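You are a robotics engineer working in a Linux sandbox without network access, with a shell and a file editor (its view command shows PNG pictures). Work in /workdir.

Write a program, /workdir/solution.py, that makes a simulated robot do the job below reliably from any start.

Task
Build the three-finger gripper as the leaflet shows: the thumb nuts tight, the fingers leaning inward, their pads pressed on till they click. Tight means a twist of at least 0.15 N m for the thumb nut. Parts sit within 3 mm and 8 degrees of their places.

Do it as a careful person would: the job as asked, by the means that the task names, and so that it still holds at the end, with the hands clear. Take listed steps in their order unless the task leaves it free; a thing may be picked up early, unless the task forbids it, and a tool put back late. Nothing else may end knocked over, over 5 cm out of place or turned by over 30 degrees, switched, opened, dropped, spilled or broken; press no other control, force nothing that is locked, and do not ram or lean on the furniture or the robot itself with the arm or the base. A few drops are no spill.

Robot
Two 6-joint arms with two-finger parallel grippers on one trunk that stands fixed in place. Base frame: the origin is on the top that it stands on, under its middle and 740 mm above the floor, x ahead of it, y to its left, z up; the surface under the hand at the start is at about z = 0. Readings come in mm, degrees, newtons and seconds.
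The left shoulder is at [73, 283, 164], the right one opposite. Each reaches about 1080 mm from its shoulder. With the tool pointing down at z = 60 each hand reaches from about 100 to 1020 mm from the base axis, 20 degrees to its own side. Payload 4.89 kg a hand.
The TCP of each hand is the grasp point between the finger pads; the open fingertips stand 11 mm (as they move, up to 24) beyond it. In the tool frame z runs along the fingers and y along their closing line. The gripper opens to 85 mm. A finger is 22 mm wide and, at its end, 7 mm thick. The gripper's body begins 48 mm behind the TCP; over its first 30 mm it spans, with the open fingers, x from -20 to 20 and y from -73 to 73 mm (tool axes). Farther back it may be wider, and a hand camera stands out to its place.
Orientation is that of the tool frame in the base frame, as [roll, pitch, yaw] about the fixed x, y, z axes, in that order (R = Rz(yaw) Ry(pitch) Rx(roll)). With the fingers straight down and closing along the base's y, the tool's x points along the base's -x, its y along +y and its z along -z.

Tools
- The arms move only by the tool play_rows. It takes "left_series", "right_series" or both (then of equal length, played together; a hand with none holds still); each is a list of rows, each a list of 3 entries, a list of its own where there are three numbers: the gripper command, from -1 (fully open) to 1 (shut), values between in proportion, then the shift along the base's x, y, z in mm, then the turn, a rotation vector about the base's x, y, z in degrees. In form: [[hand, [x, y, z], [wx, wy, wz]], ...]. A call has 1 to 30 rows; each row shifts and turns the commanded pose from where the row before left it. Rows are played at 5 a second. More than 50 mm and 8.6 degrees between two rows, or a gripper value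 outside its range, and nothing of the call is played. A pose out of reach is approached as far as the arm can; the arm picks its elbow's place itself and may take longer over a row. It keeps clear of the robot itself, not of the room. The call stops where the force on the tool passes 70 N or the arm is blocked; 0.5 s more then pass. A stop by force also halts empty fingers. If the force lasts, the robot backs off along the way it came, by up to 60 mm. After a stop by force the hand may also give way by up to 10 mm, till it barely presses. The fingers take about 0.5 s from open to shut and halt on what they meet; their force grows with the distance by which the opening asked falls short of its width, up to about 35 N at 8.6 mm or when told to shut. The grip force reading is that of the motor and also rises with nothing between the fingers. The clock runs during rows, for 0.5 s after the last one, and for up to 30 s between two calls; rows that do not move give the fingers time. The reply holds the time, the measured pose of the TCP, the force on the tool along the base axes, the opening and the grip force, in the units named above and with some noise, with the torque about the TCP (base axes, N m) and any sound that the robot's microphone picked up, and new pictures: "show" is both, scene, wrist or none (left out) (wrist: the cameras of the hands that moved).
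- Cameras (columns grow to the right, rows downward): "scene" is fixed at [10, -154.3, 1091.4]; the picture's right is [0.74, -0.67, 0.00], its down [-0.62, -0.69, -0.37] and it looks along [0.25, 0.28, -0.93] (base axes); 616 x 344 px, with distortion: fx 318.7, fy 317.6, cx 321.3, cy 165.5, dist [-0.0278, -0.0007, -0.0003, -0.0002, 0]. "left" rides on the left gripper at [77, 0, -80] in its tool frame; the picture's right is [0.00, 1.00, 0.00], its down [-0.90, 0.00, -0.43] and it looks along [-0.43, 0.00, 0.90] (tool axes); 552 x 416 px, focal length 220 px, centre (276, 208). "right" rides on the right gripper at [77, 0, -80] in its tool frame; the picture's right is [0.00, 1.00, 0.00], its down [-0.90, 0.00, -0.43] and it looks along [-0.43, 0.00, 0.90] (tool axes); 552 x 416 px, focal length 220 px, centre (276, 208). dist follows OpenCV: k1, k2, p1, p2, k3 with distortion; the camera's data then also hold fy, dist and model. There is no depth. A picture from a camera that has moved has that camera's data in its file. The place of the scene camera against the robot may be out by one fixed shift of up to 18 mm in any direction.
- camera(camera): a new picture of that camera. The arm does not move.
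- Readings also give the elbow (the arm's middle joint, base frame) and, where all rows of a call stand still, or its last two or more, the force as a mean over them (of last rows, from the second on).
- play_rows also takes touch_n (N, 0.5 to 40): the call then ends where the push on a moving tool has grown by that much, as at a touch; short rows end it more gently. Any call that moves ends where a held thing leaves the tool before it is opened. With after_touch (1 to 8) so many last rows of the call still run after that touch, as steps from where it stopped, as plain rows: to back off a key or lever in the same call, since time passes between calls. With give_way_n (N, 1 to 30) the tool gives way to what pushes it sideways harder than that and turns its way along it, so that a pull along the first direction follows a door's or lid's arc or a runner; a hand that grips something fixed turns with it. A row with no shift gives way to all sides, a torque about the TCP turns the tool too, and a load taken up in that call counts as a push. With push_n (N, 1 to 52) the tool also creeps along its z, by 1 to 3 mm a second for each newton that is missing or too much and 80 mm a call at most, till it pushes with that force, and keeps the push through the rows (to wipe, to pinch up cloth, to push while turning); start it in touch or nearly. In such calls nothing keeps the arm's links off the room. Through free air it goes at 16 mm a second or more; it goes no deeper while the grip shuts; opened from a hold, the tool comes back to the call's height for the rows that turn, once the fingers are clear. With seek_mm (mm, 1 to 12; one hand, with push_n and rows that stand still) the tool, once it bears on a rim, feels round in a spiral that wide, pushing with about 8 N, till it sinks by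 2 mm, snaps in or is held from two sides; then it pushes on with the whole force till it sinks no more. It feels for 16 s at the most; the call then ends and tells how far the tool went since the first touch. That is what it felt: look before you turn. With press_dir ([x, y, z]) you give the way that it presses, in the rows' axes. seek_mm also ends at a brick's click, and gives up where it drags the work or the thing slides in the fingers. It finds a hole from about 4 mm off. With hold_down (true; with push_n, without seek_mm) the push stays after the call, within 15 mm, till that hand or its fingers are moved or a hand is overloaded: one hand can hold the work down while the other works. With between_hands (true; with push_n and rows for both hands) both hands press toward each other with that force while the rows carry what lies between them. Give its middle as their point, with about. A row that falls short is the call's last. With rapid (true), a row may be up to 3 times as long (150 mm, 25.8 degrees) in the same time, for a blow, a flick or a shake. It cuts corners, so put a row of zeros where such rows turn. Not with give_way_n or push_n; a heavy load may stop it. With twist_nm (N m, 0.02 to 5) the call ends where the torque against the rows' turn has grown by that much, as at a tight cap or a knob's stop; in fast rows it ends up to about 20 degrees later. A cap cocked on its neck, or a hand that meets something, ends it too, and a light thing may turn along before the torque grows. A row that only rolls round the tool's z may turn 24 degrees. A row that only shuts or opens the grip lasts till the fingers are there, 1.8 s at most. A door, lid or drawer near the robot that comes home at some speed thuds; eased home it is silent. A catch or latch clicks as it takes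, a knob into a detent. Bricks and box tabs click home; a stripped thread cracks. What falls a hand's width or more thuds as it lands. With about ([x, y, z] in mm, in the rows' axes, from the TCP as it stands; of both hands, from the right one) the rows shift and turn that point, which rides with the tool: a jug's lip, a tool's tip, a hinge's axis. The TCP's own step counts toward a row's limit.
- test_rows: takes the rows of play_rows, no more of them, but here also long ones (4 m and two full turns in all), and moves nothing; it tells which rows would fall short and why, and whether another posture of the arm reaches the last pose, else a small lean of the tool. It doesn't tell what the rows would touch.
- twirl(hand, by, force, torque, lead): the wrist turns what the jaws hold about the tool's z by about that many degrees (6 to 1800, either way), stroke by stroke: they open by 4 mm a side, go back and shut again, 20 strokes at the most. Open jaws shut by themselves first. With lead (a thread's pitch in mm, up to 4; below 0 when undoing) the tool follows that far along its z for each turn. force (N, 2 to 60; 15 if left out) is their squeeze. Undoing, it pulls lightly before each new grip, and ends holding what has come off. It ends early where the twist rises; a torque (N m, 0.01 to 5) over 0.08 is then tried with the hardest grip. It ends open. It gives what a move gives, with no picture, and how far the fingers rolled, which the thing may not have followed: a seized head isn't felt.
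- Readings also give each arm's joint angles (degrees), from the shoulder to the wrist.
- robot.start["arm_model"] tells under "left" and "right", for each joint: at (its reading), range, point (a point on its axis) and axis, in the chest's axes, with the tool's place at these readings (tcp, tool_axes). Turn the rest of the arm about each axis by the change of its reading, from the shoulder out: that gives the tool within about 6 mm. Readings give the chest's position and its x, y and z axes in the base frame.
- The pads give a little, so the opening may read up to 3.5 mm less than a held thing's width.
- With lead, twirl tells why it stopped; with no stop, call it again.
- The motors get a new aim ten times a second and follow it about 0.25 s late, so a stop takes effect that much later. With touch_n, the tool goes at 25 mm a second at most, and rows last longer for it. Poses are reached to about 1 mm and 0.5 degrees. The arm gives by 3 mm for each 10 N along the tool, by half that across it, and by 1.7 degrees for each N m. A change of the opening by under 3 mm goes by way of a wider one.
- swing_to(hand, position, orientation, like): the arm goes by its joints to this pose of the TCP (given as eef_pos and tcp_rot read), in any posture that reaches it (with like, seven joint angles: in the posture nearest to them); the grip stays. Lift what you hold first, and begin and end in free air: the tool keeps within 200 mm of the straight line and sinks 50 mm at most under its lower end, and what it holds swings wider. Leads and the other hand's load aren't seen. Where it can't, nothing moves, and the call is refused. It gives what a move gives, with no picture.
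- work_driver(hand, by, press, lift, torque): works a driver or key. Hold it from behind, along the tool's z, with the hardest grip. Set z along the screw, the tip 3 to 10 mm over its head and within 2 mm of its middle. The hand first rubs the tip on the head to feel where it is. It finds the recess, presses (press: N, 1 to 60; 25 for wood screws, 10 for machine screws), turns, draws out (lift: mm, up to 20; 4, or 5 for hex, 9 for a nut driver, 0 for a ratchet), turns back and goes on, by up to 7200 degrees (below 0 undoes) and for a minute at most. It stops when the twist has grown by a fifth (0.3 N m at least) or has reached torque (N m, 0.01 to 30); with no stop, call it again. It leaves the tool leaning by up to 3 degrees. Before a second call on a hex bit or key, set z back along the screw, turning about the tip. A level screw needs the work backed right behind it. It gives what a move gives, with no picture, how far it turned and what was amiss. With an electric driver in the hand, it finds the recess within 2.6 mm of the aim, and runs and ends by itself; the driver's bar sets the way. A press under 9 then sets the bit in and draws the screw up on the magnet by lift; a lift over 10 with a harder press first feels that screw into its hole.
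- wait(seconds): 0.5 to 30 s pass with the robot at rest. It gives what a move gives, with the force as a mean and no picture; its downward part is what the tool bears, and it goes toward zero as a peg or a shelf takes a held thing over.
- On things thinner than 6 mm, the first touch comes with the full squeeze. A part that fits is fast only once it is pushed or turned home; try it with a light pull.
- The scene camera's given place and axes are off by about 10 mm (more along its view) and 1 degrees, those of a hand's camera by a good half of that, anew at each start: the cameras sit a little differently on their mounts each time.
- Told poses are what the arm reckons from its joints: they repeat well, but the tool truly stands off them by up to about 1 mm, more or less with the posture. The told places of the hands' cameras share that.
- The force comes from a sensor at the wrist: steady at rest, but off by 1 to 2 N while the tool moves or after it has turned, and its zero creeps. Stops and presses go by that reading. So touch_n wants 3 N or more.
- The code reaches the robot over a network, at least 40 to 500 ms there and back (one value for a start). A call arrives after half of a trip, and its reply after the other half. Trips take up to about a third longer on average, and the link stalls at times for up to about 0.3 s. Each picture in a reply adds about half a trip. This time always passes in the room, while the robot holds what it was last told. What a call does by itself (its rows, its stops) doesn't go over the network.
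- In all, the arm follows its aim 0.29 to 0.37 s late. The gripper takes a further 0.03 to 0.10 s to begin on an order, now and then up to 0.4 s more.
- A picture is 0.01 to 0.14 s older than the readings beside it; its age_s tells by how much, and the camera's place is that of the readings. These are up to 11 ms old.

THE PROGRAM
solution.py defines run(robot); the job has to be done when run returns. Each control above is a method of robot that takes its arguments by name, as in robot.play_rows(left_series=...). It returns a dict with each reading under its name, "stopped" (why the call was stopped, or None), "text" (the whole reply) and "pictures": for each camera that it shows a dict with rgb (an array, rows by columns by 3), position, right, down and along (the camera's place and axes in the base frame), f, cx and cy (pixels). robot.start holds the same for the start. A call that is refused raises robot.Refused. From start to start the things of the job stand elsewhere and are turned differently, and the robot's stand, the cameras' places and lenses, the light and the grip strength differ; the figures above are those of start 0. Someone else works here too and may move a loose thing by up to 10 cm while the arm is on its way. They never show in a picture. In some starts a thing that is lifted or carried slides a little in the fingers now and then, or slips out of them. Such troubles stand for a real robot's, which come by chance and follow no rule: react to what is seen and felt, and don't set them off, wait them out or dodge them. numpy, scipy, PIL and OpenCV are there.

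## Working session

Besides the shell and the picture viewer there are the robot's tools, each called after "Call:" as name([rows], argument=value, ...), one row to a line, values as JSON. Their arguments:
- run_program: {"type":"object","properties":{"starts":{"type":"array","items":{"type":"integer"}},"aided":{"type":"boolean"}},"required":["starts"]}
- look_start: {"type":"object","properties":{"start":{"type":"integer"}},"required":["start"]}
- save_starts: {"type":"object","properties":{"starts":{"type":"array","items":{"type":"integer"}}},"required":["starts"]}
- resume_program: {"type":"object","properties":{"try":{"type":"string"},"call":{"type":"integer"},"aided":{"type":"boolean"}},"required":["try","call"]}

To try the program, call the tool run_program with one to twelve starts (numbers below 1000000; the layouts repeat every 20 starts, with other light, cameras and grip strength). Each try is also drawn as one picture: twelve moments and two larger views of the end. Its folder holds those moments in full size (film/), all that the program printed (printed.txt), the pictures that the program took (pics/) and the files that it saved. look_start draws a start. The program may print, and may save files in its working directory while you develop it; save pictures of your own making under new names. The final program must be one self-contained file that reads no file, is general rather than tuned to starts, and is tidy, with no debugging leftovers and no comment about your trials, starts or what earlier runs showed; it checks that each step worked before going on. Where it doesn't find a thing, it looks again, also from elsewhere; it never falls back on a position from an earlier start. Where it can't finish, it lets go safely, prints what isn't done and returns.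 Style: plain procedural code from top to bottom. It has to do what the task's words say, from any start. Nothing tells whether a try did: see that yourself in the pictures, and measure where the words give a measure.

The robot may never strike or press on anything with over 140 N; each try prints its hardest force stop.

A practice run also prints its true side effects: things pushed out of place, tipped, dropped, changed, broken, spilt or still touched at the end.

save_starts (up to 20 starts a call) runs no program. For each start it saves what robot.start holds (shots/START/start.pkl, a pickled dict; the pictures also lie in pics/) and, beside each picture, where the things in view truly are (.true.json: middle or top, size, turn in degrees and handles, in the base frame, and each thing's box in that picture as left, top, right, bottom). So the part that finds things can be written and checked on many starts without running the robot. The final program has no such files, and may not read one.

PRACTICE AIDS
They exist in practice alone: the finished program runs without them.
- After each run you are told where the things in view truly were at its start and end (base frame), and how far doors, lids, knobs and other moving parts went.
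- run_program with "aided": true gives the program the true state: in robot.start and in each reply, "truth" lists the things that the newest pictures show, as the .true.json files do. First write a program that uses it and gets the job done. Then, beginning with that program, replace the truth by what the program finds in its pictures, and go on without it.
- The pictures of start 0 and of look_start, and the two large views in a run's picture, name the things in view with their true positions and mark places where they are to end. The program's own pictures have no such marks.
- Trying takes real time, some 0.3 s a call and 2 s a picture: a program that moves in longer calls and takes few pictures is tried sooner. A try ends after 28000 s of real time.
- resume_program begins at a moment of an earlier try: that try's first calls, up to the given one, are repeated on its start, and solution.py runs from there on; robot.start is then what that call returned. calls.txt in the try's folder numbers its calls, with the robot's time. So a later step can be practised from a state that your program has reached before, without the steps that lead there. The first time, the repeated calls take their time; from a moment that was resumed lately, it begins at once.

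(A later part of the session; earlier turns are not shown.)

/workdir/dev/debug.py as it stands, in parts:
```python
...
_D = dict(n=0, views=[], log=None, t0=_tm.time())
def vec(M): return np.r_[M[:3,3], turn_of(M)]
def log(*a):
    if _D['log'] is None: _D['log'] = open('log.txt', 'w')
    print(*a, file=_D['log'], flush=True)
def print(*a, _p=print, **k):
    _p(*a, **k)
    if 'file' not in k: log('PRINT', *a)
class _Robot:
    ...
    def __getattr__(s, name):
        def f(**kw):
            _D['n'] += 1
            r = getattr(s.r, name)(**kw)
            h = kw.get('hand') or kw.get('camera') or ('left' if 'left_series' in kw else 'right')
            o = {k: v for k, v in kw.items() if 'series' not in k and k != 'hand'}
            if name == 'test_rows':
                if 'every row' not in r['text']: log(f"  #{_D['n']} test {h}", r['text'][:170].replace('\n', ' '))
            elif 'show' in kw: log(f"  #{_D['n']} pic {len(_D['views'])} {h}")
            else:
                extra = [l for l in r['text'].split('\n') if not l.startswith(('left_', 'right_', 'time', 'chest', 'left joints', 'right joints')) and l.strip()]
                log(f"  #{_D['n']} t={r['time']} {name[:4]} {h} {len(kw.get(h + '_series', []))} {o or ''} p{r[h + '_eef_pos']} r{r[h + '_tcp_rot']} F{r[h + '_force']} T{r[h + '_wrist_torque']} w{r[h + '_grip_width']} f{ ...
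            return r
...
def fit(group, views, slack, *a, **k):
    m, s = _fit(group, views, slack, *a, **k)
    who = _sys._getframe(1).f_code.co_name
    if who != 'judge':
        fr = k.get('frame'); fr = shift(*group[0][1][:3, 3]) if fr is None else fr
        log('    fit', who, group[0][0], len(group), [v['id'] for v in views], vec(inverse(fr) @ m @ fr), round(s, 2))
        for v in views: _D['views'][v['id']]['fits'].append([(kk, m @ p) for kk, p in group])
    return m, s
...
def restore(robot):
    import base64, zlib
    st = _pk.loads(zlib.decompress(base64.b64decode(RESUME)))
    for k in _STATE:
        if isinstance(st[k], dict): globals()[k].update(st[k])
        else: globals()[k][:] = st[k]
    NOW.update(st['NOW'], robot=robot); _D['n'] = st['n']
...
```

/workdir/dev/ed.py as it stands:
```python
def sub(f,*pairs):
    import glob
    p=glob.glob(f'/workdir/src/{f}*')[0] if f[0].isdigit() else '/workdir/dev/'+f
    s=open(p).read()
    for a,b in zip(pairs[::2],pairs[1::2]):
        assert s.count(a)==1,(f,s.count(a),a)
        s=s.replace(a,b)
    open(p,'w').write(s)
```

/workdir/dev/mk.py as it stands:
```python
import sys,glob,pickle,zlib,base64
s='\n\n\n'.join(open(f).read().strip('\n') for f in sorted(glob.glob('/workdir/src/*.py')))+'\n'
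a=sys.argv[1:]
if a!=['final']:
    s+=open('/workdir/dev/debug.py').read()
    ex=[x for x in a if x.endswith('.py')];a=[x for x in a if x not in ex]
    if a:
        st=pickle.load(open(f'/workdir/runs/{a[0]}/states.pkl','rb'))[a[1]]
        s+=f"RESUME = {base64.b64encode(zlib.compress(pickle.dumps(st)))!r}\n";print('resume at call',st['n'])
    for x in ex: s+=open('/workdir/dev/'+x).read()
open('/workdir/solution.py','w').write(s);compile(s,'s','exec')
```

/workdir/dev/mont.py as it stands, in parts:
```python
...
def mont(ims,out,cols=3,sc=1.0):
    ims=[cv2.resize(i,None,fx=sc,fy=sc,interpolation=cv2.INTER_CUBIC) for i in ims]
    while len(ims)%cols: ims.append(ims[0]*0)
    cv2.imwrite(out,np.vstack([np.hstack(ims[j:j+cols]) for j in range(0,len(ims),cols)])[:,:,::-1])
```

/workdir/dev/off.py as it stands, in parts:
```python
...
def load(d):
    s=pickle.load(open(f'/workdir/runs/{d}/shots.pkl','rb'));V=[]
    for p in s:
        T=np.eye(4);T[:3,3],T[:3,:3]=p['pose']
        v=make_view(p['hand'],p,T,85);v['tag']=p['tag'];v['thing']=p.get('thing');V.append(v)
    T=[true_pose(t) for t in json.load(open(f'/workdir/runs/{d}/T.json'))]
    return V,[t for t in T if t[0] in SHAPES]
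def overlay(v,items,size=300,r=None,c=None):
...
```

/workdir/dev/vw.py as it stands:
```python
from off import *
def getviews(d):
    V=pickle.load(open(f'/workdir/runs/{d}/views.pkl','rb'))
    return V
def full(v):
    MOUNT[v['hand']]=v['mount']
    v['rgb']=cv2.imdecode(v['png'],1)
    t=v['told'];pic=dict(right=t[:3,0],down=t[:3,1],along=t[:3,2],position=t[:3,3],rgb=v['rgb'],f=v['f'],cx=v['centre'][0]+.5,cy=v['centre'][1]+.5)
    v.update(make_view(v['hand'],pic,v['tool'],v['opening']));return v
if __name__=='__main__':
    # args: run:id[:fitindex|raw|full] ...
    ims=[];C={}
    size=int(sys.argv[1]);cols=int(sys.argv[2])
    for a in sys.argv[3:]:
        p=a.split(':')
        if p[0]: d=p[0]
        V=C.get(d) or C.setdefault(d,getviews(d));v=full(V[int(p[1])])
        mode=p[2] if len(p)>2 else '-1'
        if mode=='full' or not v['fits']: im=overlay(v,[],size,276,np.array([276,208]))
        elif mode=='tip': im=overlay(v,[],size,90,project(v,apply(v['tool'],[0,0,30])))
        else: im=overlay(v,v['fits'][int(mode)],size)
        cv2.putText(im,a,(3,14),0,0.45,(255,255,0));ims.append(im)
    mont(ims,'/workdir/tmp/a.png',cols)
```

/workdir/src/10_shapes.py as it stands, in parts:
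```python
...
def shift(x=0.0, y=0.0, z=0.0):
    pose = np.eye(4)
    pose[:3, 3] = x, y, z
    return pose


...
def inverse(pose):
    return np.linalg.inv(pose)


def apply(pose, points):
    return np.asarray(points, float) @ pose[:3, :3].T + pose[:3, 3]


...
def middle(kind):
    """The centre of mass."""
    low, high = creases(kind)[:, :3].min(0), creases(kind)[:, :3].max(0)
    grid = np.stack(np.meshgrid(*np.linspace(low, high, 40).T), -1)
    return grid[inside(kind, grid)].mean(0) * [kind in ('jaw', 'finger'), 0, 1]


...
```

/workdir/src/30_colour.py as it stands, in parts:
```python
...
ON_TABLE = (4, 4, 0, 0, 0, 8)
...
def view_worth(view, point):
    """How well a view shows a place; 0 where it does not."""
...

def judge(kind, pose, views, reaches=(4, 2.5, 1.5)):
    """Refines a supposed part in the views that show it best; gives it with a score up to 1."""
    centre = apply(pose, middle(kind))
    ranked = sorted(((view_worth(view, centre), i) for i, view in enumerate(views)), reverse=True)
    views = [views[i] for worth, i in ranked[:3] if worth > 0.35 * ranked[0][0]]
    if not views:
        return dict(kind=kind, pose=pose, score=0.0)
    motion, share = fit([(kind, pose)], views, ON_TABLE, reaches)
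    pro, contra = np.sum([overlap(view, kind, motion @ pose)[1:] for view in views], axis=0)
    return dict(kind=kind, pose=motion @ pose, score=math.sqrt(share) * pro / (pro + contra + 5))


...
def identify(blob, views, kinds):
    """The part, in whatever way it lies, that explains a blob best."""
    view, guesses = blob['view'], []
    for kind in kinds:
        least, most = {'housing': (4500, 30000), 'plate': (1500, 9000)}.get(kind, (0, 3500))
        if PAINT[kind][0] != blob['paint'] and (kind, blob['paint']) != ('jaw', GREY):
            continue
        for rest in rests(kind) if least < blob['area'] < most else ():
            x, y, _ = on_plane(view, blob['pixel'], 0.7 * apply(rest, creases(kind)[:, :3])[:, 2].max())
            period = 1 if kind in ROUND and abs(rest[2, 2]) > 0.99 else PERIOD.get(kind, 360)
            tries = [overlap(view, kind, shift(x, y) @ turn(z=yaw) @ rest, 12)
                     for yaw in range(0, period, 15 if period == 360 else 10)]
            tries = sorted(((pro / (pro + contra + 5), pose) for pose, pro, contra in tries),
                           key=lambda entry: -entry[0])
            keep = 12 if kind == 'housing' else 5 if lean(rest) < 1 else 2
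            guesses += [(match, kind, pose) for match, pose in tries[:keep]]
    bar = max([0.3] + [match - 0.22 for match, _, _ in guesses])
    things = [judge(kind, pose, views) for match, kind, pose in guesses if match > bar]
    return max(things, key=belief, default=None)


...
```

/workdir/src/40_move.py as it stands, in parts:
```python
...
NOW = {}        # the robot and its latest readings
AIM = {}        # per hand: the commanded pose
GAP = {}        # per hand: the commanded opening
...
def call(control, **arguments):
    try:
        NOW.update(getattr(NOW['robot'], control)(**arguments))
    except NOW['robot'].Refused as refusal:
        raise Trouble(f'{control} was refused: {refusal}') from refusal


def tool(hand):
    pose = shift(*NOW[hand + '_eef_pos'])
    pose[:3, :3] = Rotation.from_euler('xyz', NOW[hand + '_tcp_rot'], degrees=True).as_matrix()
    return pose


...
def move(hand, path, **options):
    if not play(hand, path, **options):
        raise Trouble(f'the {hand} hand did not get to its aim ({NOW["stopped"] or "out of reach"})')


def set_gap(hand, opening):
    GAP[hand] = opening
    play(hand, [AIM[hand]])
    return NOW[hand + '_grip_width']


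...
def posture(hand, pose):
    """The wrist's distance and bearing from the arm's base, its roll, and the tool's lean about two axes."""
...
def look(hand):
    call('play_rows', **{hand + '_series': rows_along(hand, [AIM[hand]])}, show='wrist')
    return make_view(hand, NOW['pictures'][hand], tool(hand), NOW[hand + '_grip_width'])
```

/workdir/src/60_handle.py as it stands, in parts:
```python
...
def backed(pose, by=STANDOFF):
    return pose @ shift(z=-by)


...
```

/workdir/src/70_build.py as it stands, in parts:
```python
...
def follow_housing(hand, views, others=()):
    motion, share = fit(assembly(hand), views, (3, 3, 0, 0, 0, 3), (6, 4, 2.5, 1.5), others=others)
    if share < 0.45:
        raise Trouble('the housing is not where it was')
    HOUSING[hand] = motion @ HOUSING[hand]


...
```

View /workdir/tmp/a.png

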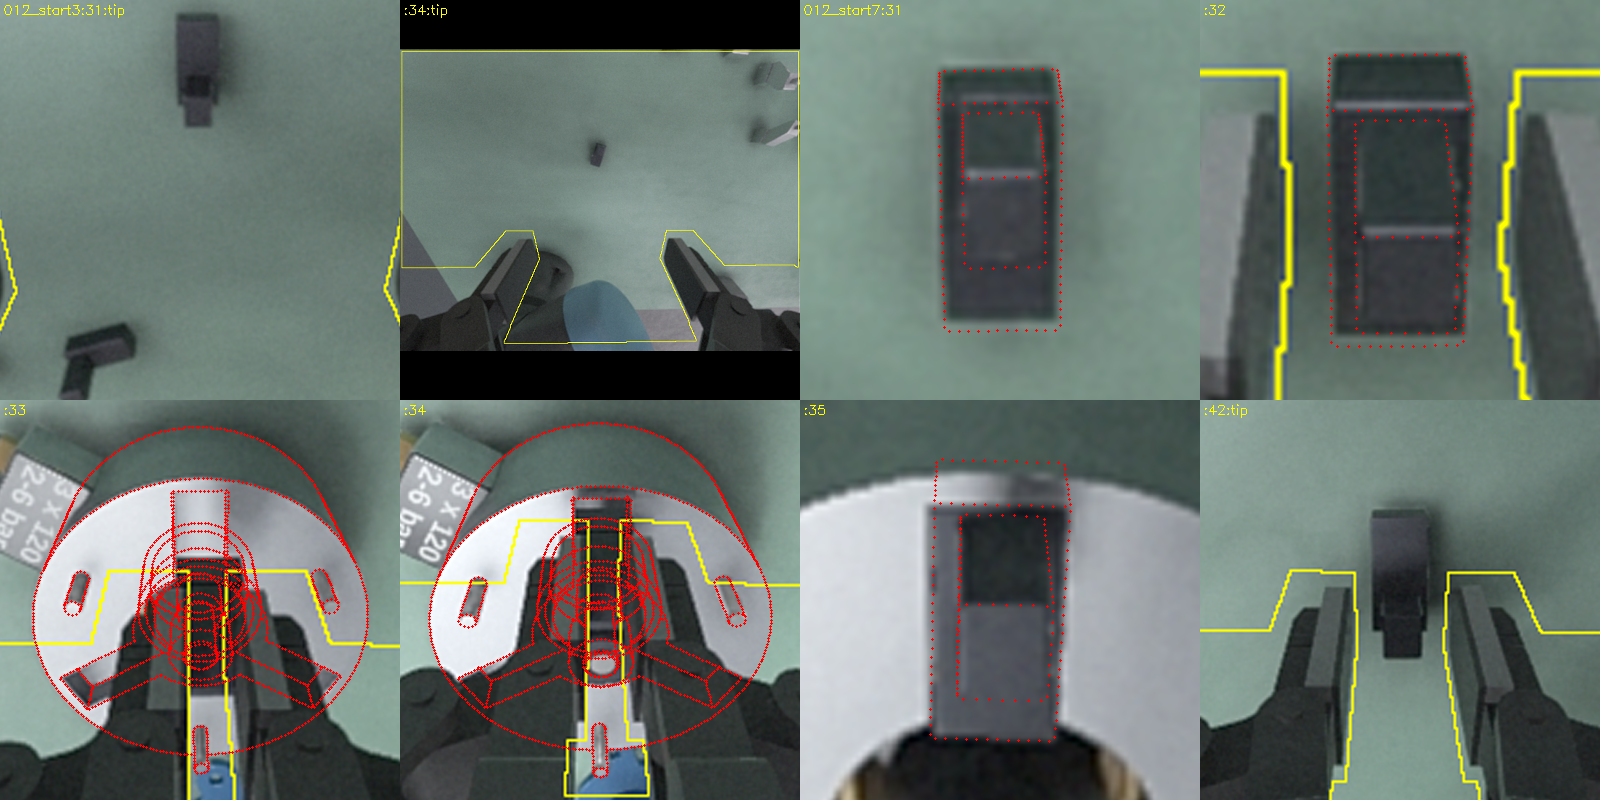

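```bash
cd /workdir/dev; python3 - <<'E'
from ed import sub
sub('30','''def judge(kind, pose, views, reaches=(4, 2.5, 1.5)):
    """Refines a supposed part in the views that show it best; gives it with a score up to 1."""
    centre = apply(pose, middle(kind))
    ranked = sorted(((view_worth(view, centre), i) for i, view in enumerate(views)), reverse=True)
    views = [views[i] for worth, i in ranked[:3] if worth > 0.35 * ranked[0][0]]
    if not views:
        return dict(kind=kind, pose=pose, score=0.0)
''','''def best_views(views, point):
    rated = sorted(((view_worth(view, point), i) for i, view in enumerate(views)), reverse=True)
    return [views[i] for worth, i in rated[:3] if worth > 0.35 * rated[0][0]]


def judge(kind, pose, views, reaches=(4, 2.5, 1.5)):
    """Refines a supposed part in the views; gives it with a score up to 1."""
''',"    view, guesses = blob['view'], []\n","    view, views, guesses = blob['view'], best_views(views, blob['point']), []\n")
sub('debug.py',"r['stopped'] or '', *extra)","*[e.replace('the force on the tool changed by as much as was asked', 'TOUCH').split('; the commanded')[0] for e in extra])")
E
python3 mk.py 012_start7 6jaw; cat > lg.sh <<'E'
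#!/bin/bash
# lg.sh run pattern
grep -E "$2" /workdir/runs/$1/log.txt | sed -e 's/ r\[[^]]*\]//; s/  */ /g; s/stopped in row/row/; s/(left hand)//; s/(right hand)//' | cut -c1-${3:-260}
E
chmod +x lg.sh
```

```text
resume at call 166
```

Call:
resume_program(try="012_start7", call=166, aided=true)

```text
start 7: the program ran to its end; ended at 1341 s after 296 calls; force stops 0; side effects: none; picture: runs/013_start7/film.png
truly, at the start (base frame, mm): gripper housing middle [327.0, -39.0, 35.0], turned -175.0 degrees; cylinder liner middle [304.0, 72.0, 14.0], turned 54.0 degrees; piston middle [211.0, -195.0, 26.0], turned -73.0 degrees; wedge cone middle [467.0, -85.0, 12.0], turned -89.0 degrees; cover plate middle [390.0, -207.0, 10.0], turned -98.0 degrees; sliding jaw middle [275.0, 361.0, 16.0], turned 47.0 degrees; gripper finger middle [75.0, 161.0, 26.0], turned -13.0 degrees; sliding jaw middle [382.0, 110.0, 16.0], turned 55.0 degrees; gripper finger middle [166.0, -117.0, 26.0], turned 139.0 degrees; sliding jaw middle [426.0, 224.0, 16.0], turned -51.0 degrees; gripper finger middle [358.0, 182.0, 26.0], turned -30.0 degrees; thumb nut middle [118.0, -160.0, 9.0], turned 124.0 degrees; finger pad middle [307.0, -172.0, 10.0], turned 170.0 degrees; thumb nut middle [386.0, -377.0, 9.0], turned 121.0 degrees; finger pad middle [314.0, -131.0, 10.0], turned -157.0 degrees; thumb nut middle [422.0, -459.0, 9.0], turned 168.0 degrees
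truly, at the end (base frame, mm): gripper housing middle [324.0, -44.0, 35.0], turned -175.0 degrees; piston middle [341.0, -44.0, 38.0], turned -68.0 degrees; wedge cone middle [341.0, -45.0, 52.0], turned -83.0 degrees; cover plate middle [349.0, -39.0, 62.0], turned -55.0 degrees; sliding jaw middle [372.0, -59.0, 56.0], turned 65.0 degrees; gripper finger middle [375.0, -60.0, 85.0], turned 65.0 degrees; sliding jaw middle [312.0, -65.0, 56.0], turned -56.0 degrees; gripper finger middle [337.0, -7.0, 85.0], turned -175.0 degrees; sliding jaw middle [338.0, -10.0, 56.0], turned -175.0 degrees; gripper finger middle [309.0, -66.0, 85.0], turned -56.0 degrees; thumb nut middle [376.0, -20.0, 66.0], turned 78.0 degrees; finger pad middle [336.0, -13.0, 116.0], turned 152.0 degrees; thumb nut middle [344.0, -88.0, 66.0], turned -170.0 degrees; finger pad middle [366.0, -56.0, 111.0], turned 177.0 degrees; thumb nut middle [300.0, -26.0, 66.0], turned 176.0 degrees; finger pad middle [318.0, -61.0, 111.0], turned -67.0 degrees
```

```bash
cd /workdir/dev; ./lg.sh 013_start7 'INSERT|SEEK|seek|TWIRL|twir|====|follow' 330 | tail -n +6
```

```text
 fit follow_housing housing 7 [10] [-0.01 0.26 0. 0. 0. -0.05] 0.61
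 fit follow_housing housing 7 [11] [-0.02 -0.48 0. 0. 0. -0.22] 0.79
 INSERT plate [-0.31 0.07 -0.1 -0.2 -0.3 0.03]
==== 8nut call 227 wall 184
 fit follow_housing housing 8 [15] [0.28 0.17 0. 0. 0. 0.36] 0.84
 fit follow_housing housing 8 [16] [-0.13 -0.16 0. 0. 0. 0.01] 0.79
 INSERT nut [-0.39 0.13 -5.8 -0. 0. -0.01]
 #243 t=422.1 play right 3 {'push_n': 10, 'seek_mm': 3} p[379.7, -13.7, 91.7] F[4.7, 6.1, 4.9] T[0.12, -0.1, -0.01] w20.3 f25.4 the right tool went since the first touch: [-0.4, -0.1, -3.3]
 SEEK nut [ 0.19 0.17 -2.5 0.01 -0.4 3.59]
 #244 t=483.2 twir right 0 {'by': 1800, 'force': 20, 'torque': 0.22, 'lead': 1} p[377.4, -15.5, 89.6] F[-3.4, 1.4, -9.1] T[-0.23, -0.56, 0.05] w31.5 f0.1 fingers rolled: 1050.0 strokes: 7
 TWIRL nut [ 3.11 0.03 -0.4 -0.9 0.36 152.68]
 #246 t=553.7 twir right 0 {'by': 1800, 'force': 20, 'torque': 0.22, 'lead': 1} p[377.4, -15.9, 85.7] F[-3.4, 1.5, -8.8] T[-0.27, -0.56, 0.08] w31.5 f0.1 fingers rolled: 1080.0 strokes: 7
 TWIRL nut [ 3.34 -0.3 3.5 -0.53 -0.44 152.59]
 #248 t=576.6 twir right 0 {'by': 1800, 'force': 20, 'torque': 0.22, 'lead': 1} p[377.5, -15.6, 85.5] F[0.8, -0.3, 1.1] T[0.05, 0.13, -0.02] w31.5 f0.0 fingers rolled: 39.0 strokes: 2 stopped: the twist at the wrist rose to the torque asked for
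 TWIRL nut [ 3.08 -0.11 3.7 0.22 -0.37 -29.81]
 #250 t=589.2 twir right 0 {'by': 1800, 'force': 20, 'torque': 0.22, 'lead': 1} p[377.6, -15.6, 85.5] F[0.5, -0.1, 1.1] T[0.01, 0.06, -0.03] w31.5 f0.0 fingers rolled: 0.0 strokes: 2 stopped: the twist at the wrist rose to the torque asked for
 TWIRL nut [ 3. -0.17 3.7 0.03 -0.32 -26.61]
==== 9nut call 255 wall 416
 fit follow_housing housing 9 [24] [-0.92 -1.76 0. 0. 0. 1.04] 0.74
 fit follow_housing housing 9 [25] [ 0.14 0.03 0. 0. 0. -0.21] 0.74
 INSERT nut [ 0.07 -0.35 -6. -0.1 0.3 -0.09]
 #271 t=637.5 play right 3 {'push_n': 10, 'seek_mm': 3} p[302.9, -23.3, 91.8] F[-1.9, -5.5, 7.9] T[-0.01, 0.0, -0.02] w20.3 f25.4 the right tool went since the first touch: [-0.2, 0.4, -2.9]
 SEEK nut [ 0.34 -0.02 -3. -0. 0.2 0.81]
 #272 t=698.4 twir right 0 {'by': 1800, 'force': 20, 'torque': 0.22, 'lead': 1} p[301.5, -22.4, 89.0] F[-3.3, 0.7, -6.4] T[-0.13, -0.51, 0.06] w31.5 f0.1 fingers rolled: 1010.0 strokes: 7
 TWIRL nut [ 1.63 1.03 -0.2 -0.56 -0.19 110.81]
 #274 t=758.8 twir right 0 {'by': 1800, 'force': 20, 'torque': 0.22, 'lead': 1} p[301.1, -23.0, 86.6] F[-2.9, 1.0, -6.4] T[-0.18, -0.46, 0.07] w31.5 f0.1 fingers rolled: 900.0 strokes: 6
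 TWIRL nut [ 2.1 0.47 2.2 0.42 -0.01 110.81]
 #276 t=793.0 twir right 0 {'by': 1800, 'force': 20, 'torque': 0.22, 'lead': 1} p[300.5, -23.8, 85.4] F[1.0, -0.2, 1.9] T[0.05, 0.15, -0.04] w31.5 f0.1 fingers rolled: 253.0 strokes: 4 stopped: the twist at the wrist rose to the torque asked for
 TWIRL nut [ 2.78 -0.26 3.4 0.33 -0.31 -34.09]
 #278 t=831.2 twir right 0 {'by': 1800, 'force': 20, 'torque': 0.22, 'lead': 1} p[300.3, -24.5, 83.6] F[1.4, -0.6, 3.8] T[0.11, 0.22, -0.04] w31.5 f0.0 fingers rolled: 331.0 strokes: 5 stopped: the twist at the wrist rose to the torque asked for
 TWIRL nut [ 3.05 -0.93 5.2 0.52 0.06 -61.59]
==== 10nut call 283 wall 643
 fit follow_housing housing 10 [33] [-1.49 0.36 0. 0. 0. -1.91] 0.77
 fit follow_housing housing 10 [34] [-0.13 0.04 0. 0. 0. 0.1 ] 0.75
 INSERT nut [ -0.4 -0.46 -12. 0.2 0. 0.1 ]
 #299 t=863.9 play right 3 {'push_n': 10, 'seek_mm': 3} p[344.3, -85.0, 94.9] F[0.4, 0.3, 0.4] T[-0.04, 0.04, -0.01] w20.7 f24.9 the right tool went since the first touch: [-1.0, -0.5, -6.4] row 3 : it sank and bears again, or is held from two sides
 SEEK nut [ 0.31 0.09 -5.4 0. -0.1 0.1 ]
 #300 t=924.7 twir right 0 {'by': 1800, 'force': 20, 'torque': 0.22, 'lead': 1} p[344.1, -85.6, 91.7] F[-4.5, 2.1, -10.2] T[-0.37, -0.7, 0.1] w31.9 f0.0 fingers rolled: 1080.0 strokes: 7
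 TWIRL nut [ 0.94 0.01 -2.2 -1.1 -0.47 -179.89]
 #302 t=986.1 twir right 0 {'by': 1800, 'force': 20, 'torque': 0.22, 'lead': 1} p[345.3, -85.8, 88.7] F[-4.5, 2.2, -10.3] T[-0.39, -0.67, 0.1] w31.9 f0.0 fingers rolled: 900.0 strokes: 6
 TWIRL nut [ 0.6 -1.16 0.8 -1.24 -1.57 -179.38]
 #304 t=1019.0 twir right 0 {'by': 1800, 'force': 20, 'torque': 0.22, 'lead': 1} p[344.5, -86.3, 87.5] F[-0.9, 0.7, -2.3] T[-0.11, -0.12, 0.02] w31.5 f0.1 fingers rolled: 202.0 strokes: 4 stopped: the twist at the wrist rose to the torque asked for
 TWIRL nut [ 1.39 -0.66 2. -0.57 1.63 38.7 ]
 #306 t=1075.9 twir right 0 {'by': 1800, 'force': 20, 'torque': 0.22, 'lead': 1} p[344.8, -86.9, 86.5] F[-0.3, 0.8, -1.3] T[-0.13, -0.05, 0.0] w31.5 f0.1 fingers rolled: 331.0 strokes: 8 stopped: the twist at the wrist rose to the torque asked for
 TWIRL nut [ 1.81 -1.19 3. -0.37 1.47 13.4 ]
==== 11finger call 311 wall 876
 fit follow_housing housing 11 [42] [ 0.19 -2.06 0. 0. 0. 0. ] 0.75
 fit follow_housing housing 11 [43] [ 0.05 -0.1 0. 0. 0. 0.1 ] 0.71
 INSERT finger [ 0.33 0.52 -14.4 0. -0.2 0.1 ]
 #328 t=1107.6 play right 3 {'push_n': 10, 'seek_mm': 3} p[337.6, -0.4, 87.5] F[0.3, -0.3, 0.9] T[0.02, 0.06, 0.01] w18.1 f24.8 the right tool went since the first touch: [-0.2, -0.7, -12.9] row 3 : it sank and bears again, or is held from two sides
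 SEEK finger [ 0.82 0.65 -1.5 -0. -0. 0.1 ]
==== 12finger call 332 wall 902
 fit follow_housing housing 12 [47] [-2.29 -4.06 0. 0. 0. -0.84] 0.69
 fit follow_housing housing 12 [48] [ 0.15 0.17 0. 0. 0. -0.09] 0.68
 INSERT finger [ -0.45 -0.5 -14.8 -0.2 -0.3 0.29]
 #350 t=1161.3 play left 3 {'push_n': 10, 'seek_mm': 3} p[305.5, -69.7, 87.4] F[0.8, 3.4, 7.7] T[0.11, -0.11, 0.03] w18.1 f24.9 the left tool went since the first touch: [-0.7, -1.4, 0.0]
 SEEK finger [ 1.25 -1.41 -1.2 -0.1 -0.4 0.89]
==== 13finger call 354 wall 958
 fit follow_housing housing 13 [52] [-1.12 -1.26 0. 0. 0. 0.77] 0.7
 fit follow_housing housing 13 [53] [ 0.21 0.16 0. 0. 0. -0.07] 0.67
 INSERT finger [-0.06 -0.26 -1.5 -0.4 -0. 0.09]
==== 14pad call 374 wall 983
 fit follow_housing housing 14 [57] [-0.78 -1.47 0. 0. 0. 0.45] 0.75
 fit follow_housing housing 14 [58] [-0.03 -0.23 0. 0. 0. -0.01] 0.7
 INSERT pad [ -0.24 -0.55 -10. -0.1 -0.1 0.44]
 #391 t=1246.2 play right 3 {'push_n': 30, 'seek_mm': 3} p[337.8, -14.5, 139.8] F[0.3, -0.9, 7.8] T[-0.07, -0.03, -0.01] w16.7 f24.7 the right tool went since the first touch: [-1.2, 0.4, -1.2]
 SEEK pad [ 0.57 0.38 -8.4 0.3 -0.2 0.44]
==== 15pad call 395 wall 1041
 fit follow_housing housing 15 [65] [ 0.04 0.67 0. 0. 0. -0.06] 0.71
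 fit follow_housing housing 15 [66] [-0.02 0.17 0. 0. 0. 0.15] 0.73
 INSERT pad [-0.58 -0.58 -1.3 0.2 0.1 0.14]
==== 16pad call 442 wall 1080
 fit follow_housing housing 16 [70] [ 0.02 -0.29 0. 0. 0. -0.39] 0.66
 fit follow_housing housing 16 [71] [-0.13 0.01 0. 0. 0. 0.01] 0.62
 INSERT pad [-0.36 0.32 -1.5 -0.3 -0. 0.16]
==== end call 462 wall 1101
```

View /workdir/runs/013_start7/film.png

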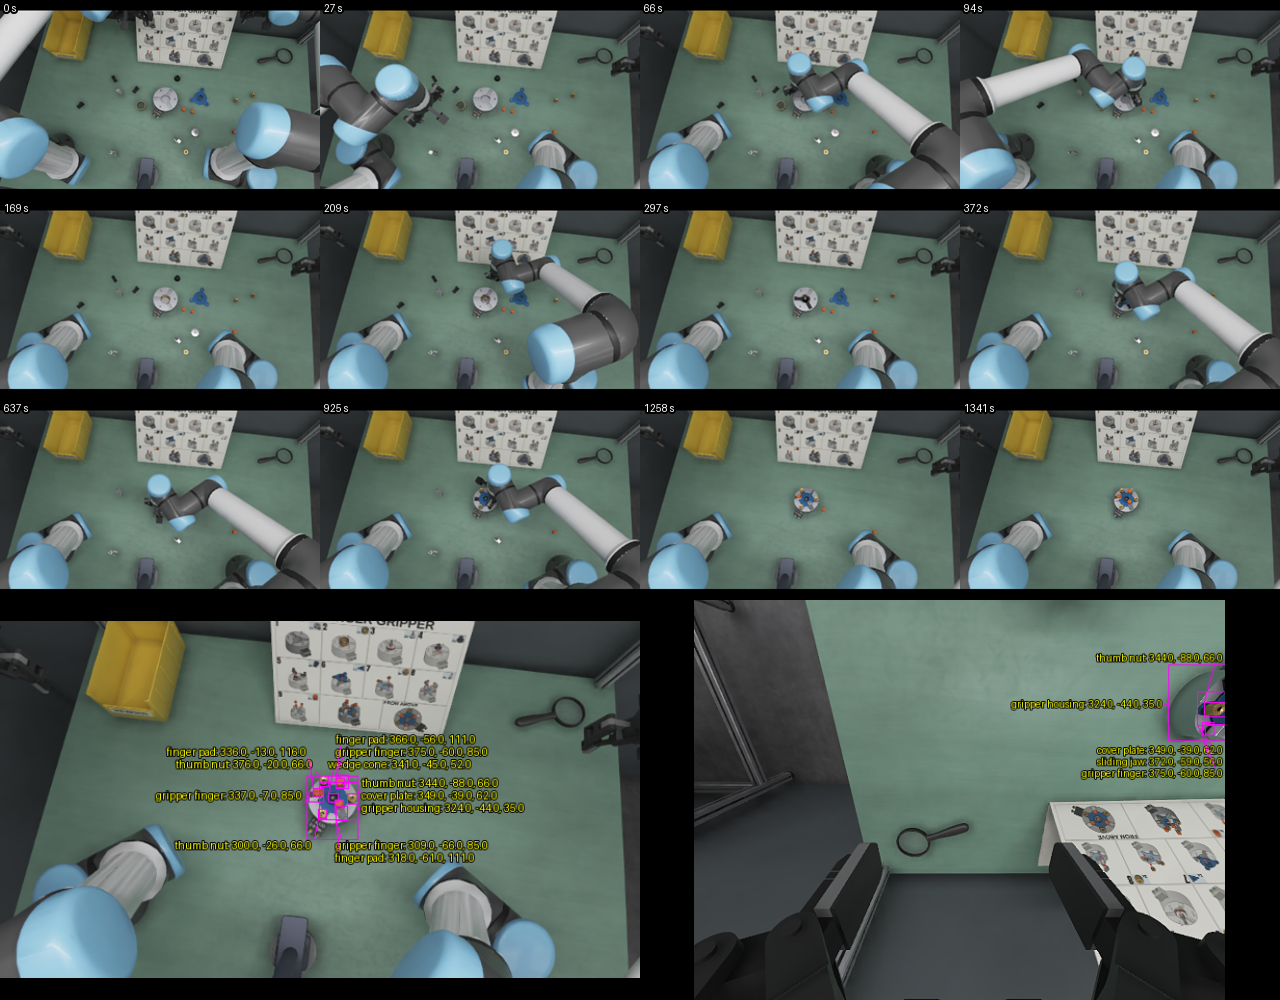

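```bash
cd /workdir/dev; ./lg.sh 013_start7 "touch_n': 4|click|sound|heard" 330 | tail -n 11;  ./lg.sh 013_start7 "(check_hold|insert|confirm) (pad|finger)|INSERT (pad|finger)|off" | tail -n 42; python3 vw.py 400 4 013_start7:55 :56 :58:0 :59:tip :66:0 :67:tip :72:tip :43:0
```

```text
 #223 t=377.6 play right 12 {'touch_n': 4} p[343.4, -39.5, 83.4] F[-0.2, 0.3, 0.4] T[-0.03, 0.0, 0.01] w28.9 f24.5 row 11 : TOUCH
 #242 t=404.9 play right 9 {'touch_n': 4} p[380.2, -13.4, 95.0] F[0.2, 0.2, 0.5] T[-0.03, -0.02, 0.0] w20.7 f24.8 row 6 : TOUCH
 #270 t=620.2 play right 9 {'touch_n': 4} p[303.2, -23.6, 94.8] F[0.1, 0.1, 0.4] T[0.01, 0.02, 0.01] w20.3 f24.8 row 6 : TOUCH
 #298 t=860.5 play right 9 {'touch_n': 4} p[345.1, -84.6, 101.5] F[0.3, 0.0, 0.4] T[0.0, 0.05, 0.0] w20.7 f24.2 row 3 : TOUCH
 #327 t=1104.3 play right 11 {'touch_n': 4} p[337.7, 0.1, 100.4] F[-0.2, -0.2, 0.4] T[0.01, -0.02, 0.0] w18.1 f24.5 row 4 : TOUCH
 #349 t=1143.2 play left 11 {'touch_n': 4} p[306.4, -68.0, 101.0] F[-0.3, 0.0, -0.3] T[0.01, -0.03, -0.01] w18.1 f25.0 row 5 : TOUCH
 #370 t=1194.7 play left 11 {'touch_n': 4} p[380.6, -63.8, 87.2] F[-0.1, -0.5, 0.3] T[0.07, -0.04, -0.01] w18.1 f24.3 row 10 : TOUCH
 #390 t=1228.9 play right 8 {'touch_n': 4} p[339.0, -14.8, 141.4] F[-0.4, -0.3, 1.4] T[-0.01, -0.04, 0.0] w16.7 f24.3 row 4 : TOUCH
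 #421 t=1279.1 play right 10 {'touch_n': 4} p[336.0, -245.2, 29.0] F[0.3, 0.1, 0.3] T[0.0, -0.01, 0.0] w16.7 f24.5 row 10 : TOUCH
 #438 t=1303.9 play right 8 {'touch_n': 4} p[316.9, -61.1, 132.4] F[0.2, -0.2, 0.6] T[0.06, -0.04, -0.01] w16.7 f24.4 heard: snap row 7 : TOUCH
 #457 t=1330.9 play right 8 {'touch_n': 4} p[367.9, -56.4, 132.8] F[-0.2, 0.0, 0.7] T[0.02, -0.03, 0.01] w16.7 f25.1 heard: snap row 8 : TOUCH
 INSERT finger [-0.06 -0.26 -1.5 -0.4 -0. 0.09]
 fit insert finger 1 [54] [ 1.43 0.19 -0.98 0. 0. 2.13] 0.69
 confirm pad [-0.25 -0.51 0. 0. 0. 0. ] 0.8
 fit confirm pad 1 [55] [0. 0. 0. 0. 0. 0.] 0.79
 confirm pad [-0.32 -0.62 0. 0. 0. -0. ] 0.78
 fit confirm pad 1 [55, 56] [0.08 0.18 0. 0. 0. 0. ] 0.74
 off [-0.37 0.22 -0.97 0.1 0.1 0. ]
 fit check_hold pad 1 [57] [ 0.07 0.1 -0. -0. -0. 0.01] 0.69
 fit check_hold pad 1 [57] [-0.75 0.15 0.88 -0. -2.59 -0.02] 0.8
 fit check_hold pad 1 [58] [ 0.03 -0.07 -0. -0. -0. -0.01] 0.7
 fit check_hold pad 1 [58] [-0.82 0.03 0.93 -0. -2.85 -0.04] 0.8
 INSERT pad [ -0.24 -0.55 -10. -0.1 -0.1 0.44]
 fit insert pad 1 [59] [-3. -2.08 -1.45 0. 0. -0. ] 0.4
 confirm pad [-0.19 -0.45 0. 0. 0. 0. ] 0.78
 fit confirm pad 1 [60] [ 0.05 -0.02 0. 0. 0. 0. ] 0.76
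 confirm pad [-0.13 0.02 0. 0. 0. 0. ] 0.78
 fit confirm pad 1 [60, 61] [ 0.04 -0.01 0. 0. 0. 0. ] 0.74
 off [-0.39 -0.25 -0.37 0.15 0.1 -0.19]
 fit check_hold pad 1 [62] [-0.26 0.55 0. -0. -0. 0.21] 0.73
 fit check_hold pad 1 [62] [-1.13 0.55 1.02 -0. -0.83 0.41] 0.75
 confirm pad [0.64 0.14 0. 0. 0. 0. ] 0.8
 fit confirm pad 1 [63] [0. 0. 0. 0. 0. 0.] 0.8
 confirm pad [-0.25 -0.25 0. 0. 0. 0. ] 0.74
 fit confirm pad 1 [63, 64] [0.06 0.06 0. 0. 0. 0. ] 0.77
 off [ 0.05 -0.15 -0.67 0.1 -0.1 -0.1 ]
 fit check_hold pad 1 [65] [-0.08 0.11 0. -0. 0. -0. ] 0.73
 fit check_hold pad 1 [65] [-0.46 0.18 0.4 0. -1.34 -0.01] 0.77
 fit check_hold pad 1 [66] [-0.5 0.29 0. 0. 0. -0. ] 0.73
 fit check_hold pad 1 [66] [-0.36 0.37 -0.15 0. -1.57 -0.01] 0.76
 INSERT pad [-0.58 -0.58 -1.3 0.2 0.1 0.14]
 fit insert pad 1 [67] [2. 0.76 1.48 0. 0. 0. ] 0.76
 confirm pad [-0.65 -0.55 0. 0. 0. 0. ] 0.79
 fit confirm pad 1 [68] [-0. -0. 0. 0. 0. 0.] 0.8
 confirm pad [ 0.07 -0.2 0. 0. 0. -0. ] 0.76
 fit confirm pad 1 [68, 69] [-0.02 0.06 0. 0. 0. 0. ] 0.78
 off [-0.09 0.43 -0.87 -0.3 0.3 -0.1 ]
 fit check_hold pad 1 [70] [-0.15 0.07 0. -0. 0. 0. ] 0.68
 fit check_hold pad 1 [70] [-0.97 0.18 0.9 0. -2.9 -0.02] 0.82
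 fit check_hold pad 1 [71] [ 0.16 0.3 0. -0. -0. 0.01] 0.73
 fit check_hold pad 1 [71] [-0.98 0.46 1.26 -0. -2.31 -0.01] 0.82
 INSERT pad [-0.36 0.32 -1.5 -0.3 -0. 0.16]
 fit insert pad 1 [72] [-1.82 1.4 0.55 0. 0. -0. ] 0.71
```

View /workdir/tmp/a.png

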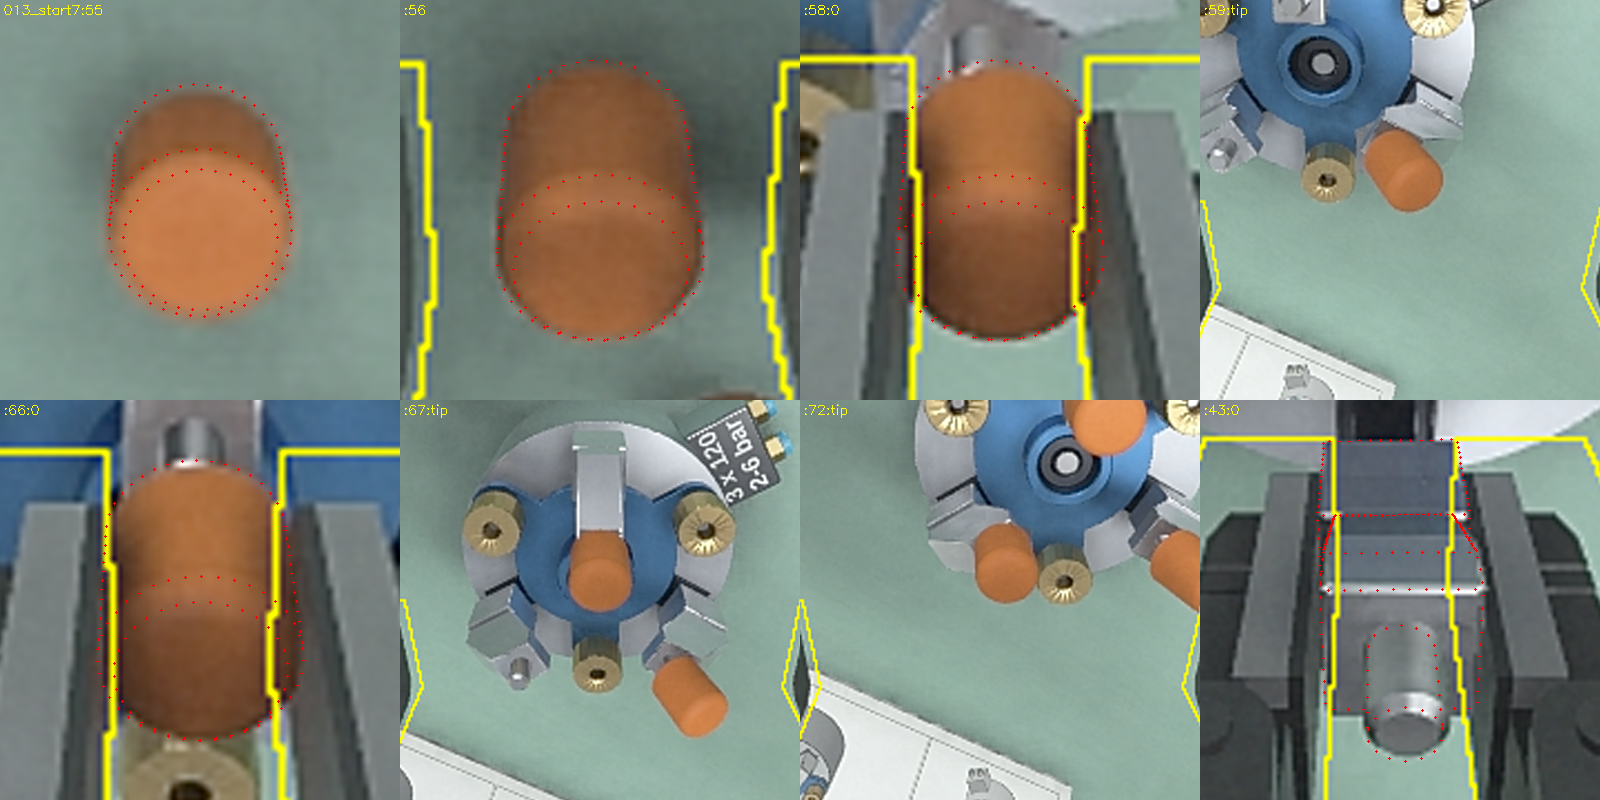

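```bash
cd /workdir/dev; cat > t5.py <<'E'
from vw import *
d='013_start7';V=getviews(d);S=pickle.load(open(f'/workdir/runs/{d}/states.pkl','rb'))
ims=[]
def go(ids,tag,kind,slack):
    vs=[full(V[i]) for i in ids];B=S[tag]['BUILT']
    H=[f for f in V[ids[0]]['fits'] if f[0][0]=='housing'][0][0][1]
    m,_=fit([(k,H@p) for k,p in B if k in('housing','plate','nut')],vs,ON_TABLE);H=m@H
    A=[(k,H@p) for k,p in B]
    for i,(k,P) in enumerate(A):
        if k!=kind: continue
        for sub in [vs]+[[v] for v in vs]:
            sl=slack if len(sub)>1 else (2,2,0,0,0,2)
            P0=P@shift(z=2*(k=='finger'))
            m,s=fit([(k,P0)],sub,sl,(5,4,3,2,1.5),frame=P,others=A[:i]+A[i+1:])
            e=inverse(P)@m@P0
            print(k,i,[v['id'] for v in sub],vec(e),round(s,2),'pin',apply(e,[14,0,52]) if k=='finger' else '')
            if len(sub)>1: ims.extend(overlay(v,[(k,m@P0)],260) for v in vs[:2])
go([57,59,65],'14pad','finger',(2,2,2,2,2,3))
go([42,33],'11finger','jaw',(2,2,1,0,0,3)) if 0 else go([15,16],'8nut','jaw',(2,2,0,0,0,3))
mont(ims,'/workdir/tmp/a.png',6)
E
python3 t5.py
```

```text
finger 11 [57, 59, 65] [ 1.26  0.37  1.28  0.32 -0.24  0.42] 0.58 pin [15.04  0.18 53.34]
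finger 11 [57] [ 1.34 -0.04  2.    0.    0.   -0.33] 0.65 pin [15.34 -0.12 54.  ]
finger 11 [59] [0.59 0.01 2.   0.   0.   0.1 ] 0.51 pin [14.59  0.03 54.  ]
finger 11 [65] [ 2.39 -2.1   2.    0.    0.   -0.15] 0.95 pin [16.39 -2.14 54.  ]
finger 12 [57, 59, 65] [-1.75  0.36  3.35  1.83  1.16  0.93] 0.72 pin [13.31 -1.06 55.03]
finger 12 [57] [-1.16 -0.85  2.    0.    0.    0.08] 0.73 pin [12.84 -0.83 54.  ]
finger 12 [59] [-0.88 -0.63  2.    0.    0.   -0.34] 0.72 pin [13.12 -0.71 54.  ]
finger 12 [65] [ 0.05 -0.41  2.    0.    0.   -1.18] 0.69 pin [14.05 -0.7  54.  ]
finger 13 [57, 59, 65] [-0.25 -0.76  1.57 -0.29  0.91  1.41] 0.69 pin [14.56 -0.15 53.34]
finger 13 [57] [ 0.61 -0.32  2.    0.    0.    1.48] 0.67 pin [14.61  0.04 54.  ]
finger 13 [59] [ 0.22 -0.59  2.    0.    0.    0.43] 0.65 pin [14.22 -0.49 54.  ]
finger 13 [65] [ 0.13 -0.72  2.    0.    0.    0.72] 0.89 pin [14.12 -0.54 54.  ]
jaw 4 [15, 16] [ 0.37 -0.08  0.    0.    0.   -0.35] 0.82 pin 
jaw 4 [15] [ 0.48 -0.17  0.    0.    0.   -0.38] 0.84 pin 
jaw 4 [16] [ 0.34 -0.03  0.    0.    0.   -0.15] 0.81 pin 
jaw 5 [15, 16] [ 0.27 -0.5   0.    0.    0.   -0.62] 0.68 pin 
jaw 5 [15] [ 0.43 -0.13  0.    0.    0.   -0.4 ] 0.7 pin 
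jaw 5 [16] [ 0.26  0.17  0.    0.    0.   -0.37] 0.81 pin 
jaw 6 [15, 16] [-0.22 -0.53  0.    0.    0.    0.05] 0.8 pin 
jaw 6 [15] [-0.16 -0.4   0.    0.    0.   -0.02] 0.84 pin 
jaw 6 [16] [-0.26 -0.72  0.    0.    0.    0.15] 0.77 pin 
```

View /workdir/tmp/a.png

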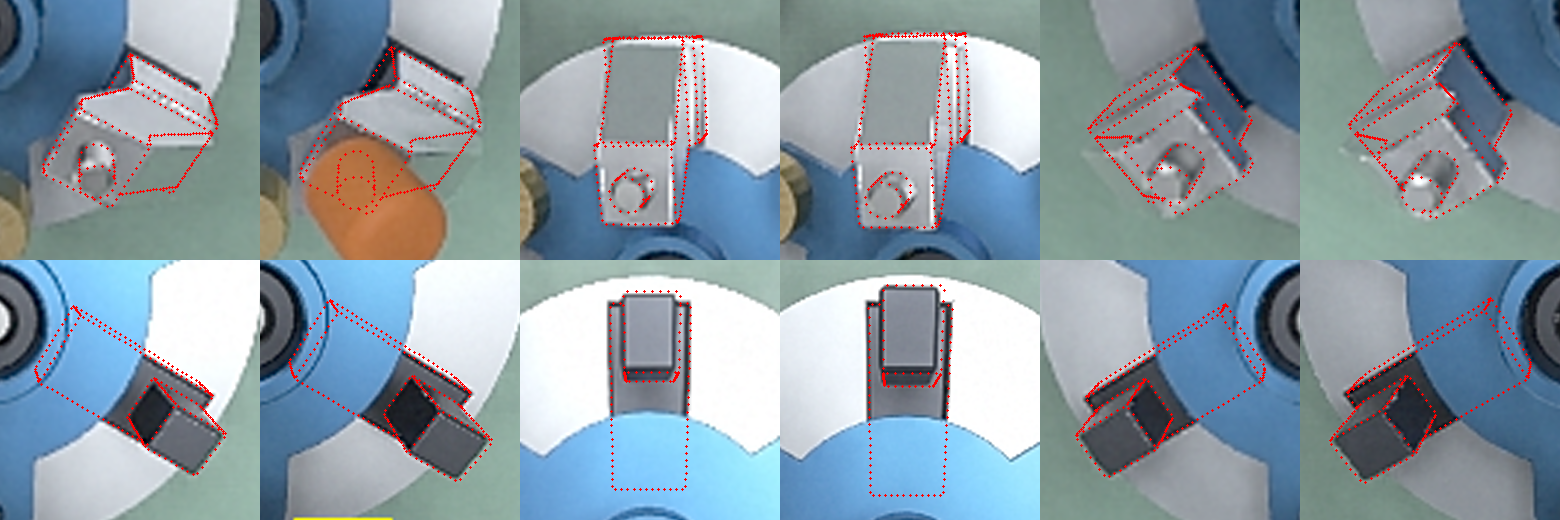

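```bash
cd /workdir/dev; sed -n '240,243p' ../runs/013_start7/calls.txt; cat > x1.py <<'E'

def resumed(robot):
    restore(robot); _D['n'] = 242
    NOW.update(robot.start); hand = 'right'; AIM[hand] = tool(hand); GAP[hand] = 0
    log([k for k in robot.start])
    def roll(by, step=24, dz=0, **o):
        n = math.ceil(abs(by) / step)
        call('play_rows', **{hand + '_series': [[1 - GAP[hand] / 42.5, [0, 0, dz / n], [0, 0, -by / n]]] * n}, **o)
        AIM[hand] = tool(hand)
    log(posture(hand, AIM[hand]))
    roll(posture(hand, AIM[hand])[2] + 140, dz=-1.2, twist_nm=0.1)
    for i in range(10):
        set_gap(hand, 28)
        roll(posture(hand, AIM[hand])[2] - 140)
        set_gap(hand, 18.3)
        roll(280, dz=-0.6 * (i < 5), twist_nm=0.1)
        if NOW['stopped']: break
    set_gap(hand, 28)
    roll(posture(hand, AIM[hand])[2] - 60)
    set_gap(hand, 0)
    for tw in (0.2, 0.2, 0.25, 0.3, 0.4, 0.6):
        roll(30, 1, twist_nm=tw)
        call('wait', seconds=0.5)
    set_gap(hand, 28)
    move(hand, [backed(AIM[hand], 40)])
    follow_housing(hand, [look(hand)])
E
python3 mk.py 013_start7 8nut x1.py
```

```text
240 401.4 s play_rows
241 403.1 s play_rows
242 404.9 s play_rows
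243 422.1 s play_rows
resume at call 227
```

Call:
resume_program(try="013_start7", call=242)

```text
start 7: the program ran to its end; ended at 473 s after 23 calls; force stops 0; side effects: none; picture: runs/014_start7/film.png
truly, at the start (base frame, mm): gripper housing middle [327.0, -39.0, 35.0], turned -175.0 degrees; cylinder liner middle [304.0, 72.0, 14.0], turned 54.0 degrees; piston middle [211.0, -195.0, 26.0], turned -73.0 degrees; wedge cone middle [467.0, -85.0, 12.0], turned -89.0 degrees; cover plate middle [390.0, -207.0, 10.0], turned -98.0 degrees; sliding jaw middle [275.0, 361.0, 16.0], turned 47.0 degrees; gripper finger middle [75.0, 161.0, 26.0], turned -13.0 degrees; sliding jaw middle [382.0, 110.0, 16.0], turned 55.0 degrees; gripper finger middle [166.0, -117.0, 26.0], turned 139.0 degrees; sliding jaw middle [426.0, 224.0, 16.0], turned -51.0 degrees; gripper finger middle [358.0, 182.0, 26.0], turned -30.0 degrees; thumb nut middle [118.0, -160.0, 9.0], turned 124.0 degrees; finger pad middle [307.0, -172.0, 10.0], turned 170.0 degrees; thumb nut middle [386.0, -377.0, 9.0], turned 121.0 degrees; finger pad middle [314.0, -131.0, 10.0], turned -157.0 degrees; thumb nut middle [422.0, -459.0, 9.0], turned 168.0 degrees
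truly, at the end (base frame, mm): gripper housing middle [327.0, -38.0, 35.0], turned -174.0 degrees; cylinder liner middle [343.0, -38.0, 26.0], turned 59.0 degrees; piston middle [343.0, -38.0, 38.0], turned -67.0 degrees; wedge cone middle [344.0, -38.0, 52.0], turned -83.0 degrees; cover plate middle [352.0, -32.0, 62.0], turned -54.0 degrees; sliding jaw middle [375.0, -53.0, 56.0], turned 66.0 degrees; gripper finger middle [75.0, 161.0, 26.0], turned -13.0 degrees; sliding jaw middle [315.0, -59.0, 56.0], turned -54.0 degrees; gripper finger middle [166.0, -117.0, 26.0], turned 139.0 degrees; sliding jaw middle [340.0, -4.0, 56.0], turned -174.0 degrees; gripper finger middle [358.0, 182.0, 26.0], turned -30.0 degrees; thumb nut middle [379.0, -13.0, 71.0], turned -46.0 degrees; finger pad middle [307.0, -172.0, 10.0], turned 170.0 degrees; thumb nut middle [386.0, -377.0, 9.0], turned 121.0 degrees; finger pad middle [314.0, -131.0, 10.0], turned -157.0 degrees; finger pad middle [234.0, -376.0, 10.0], turned -102.0 degrees
```

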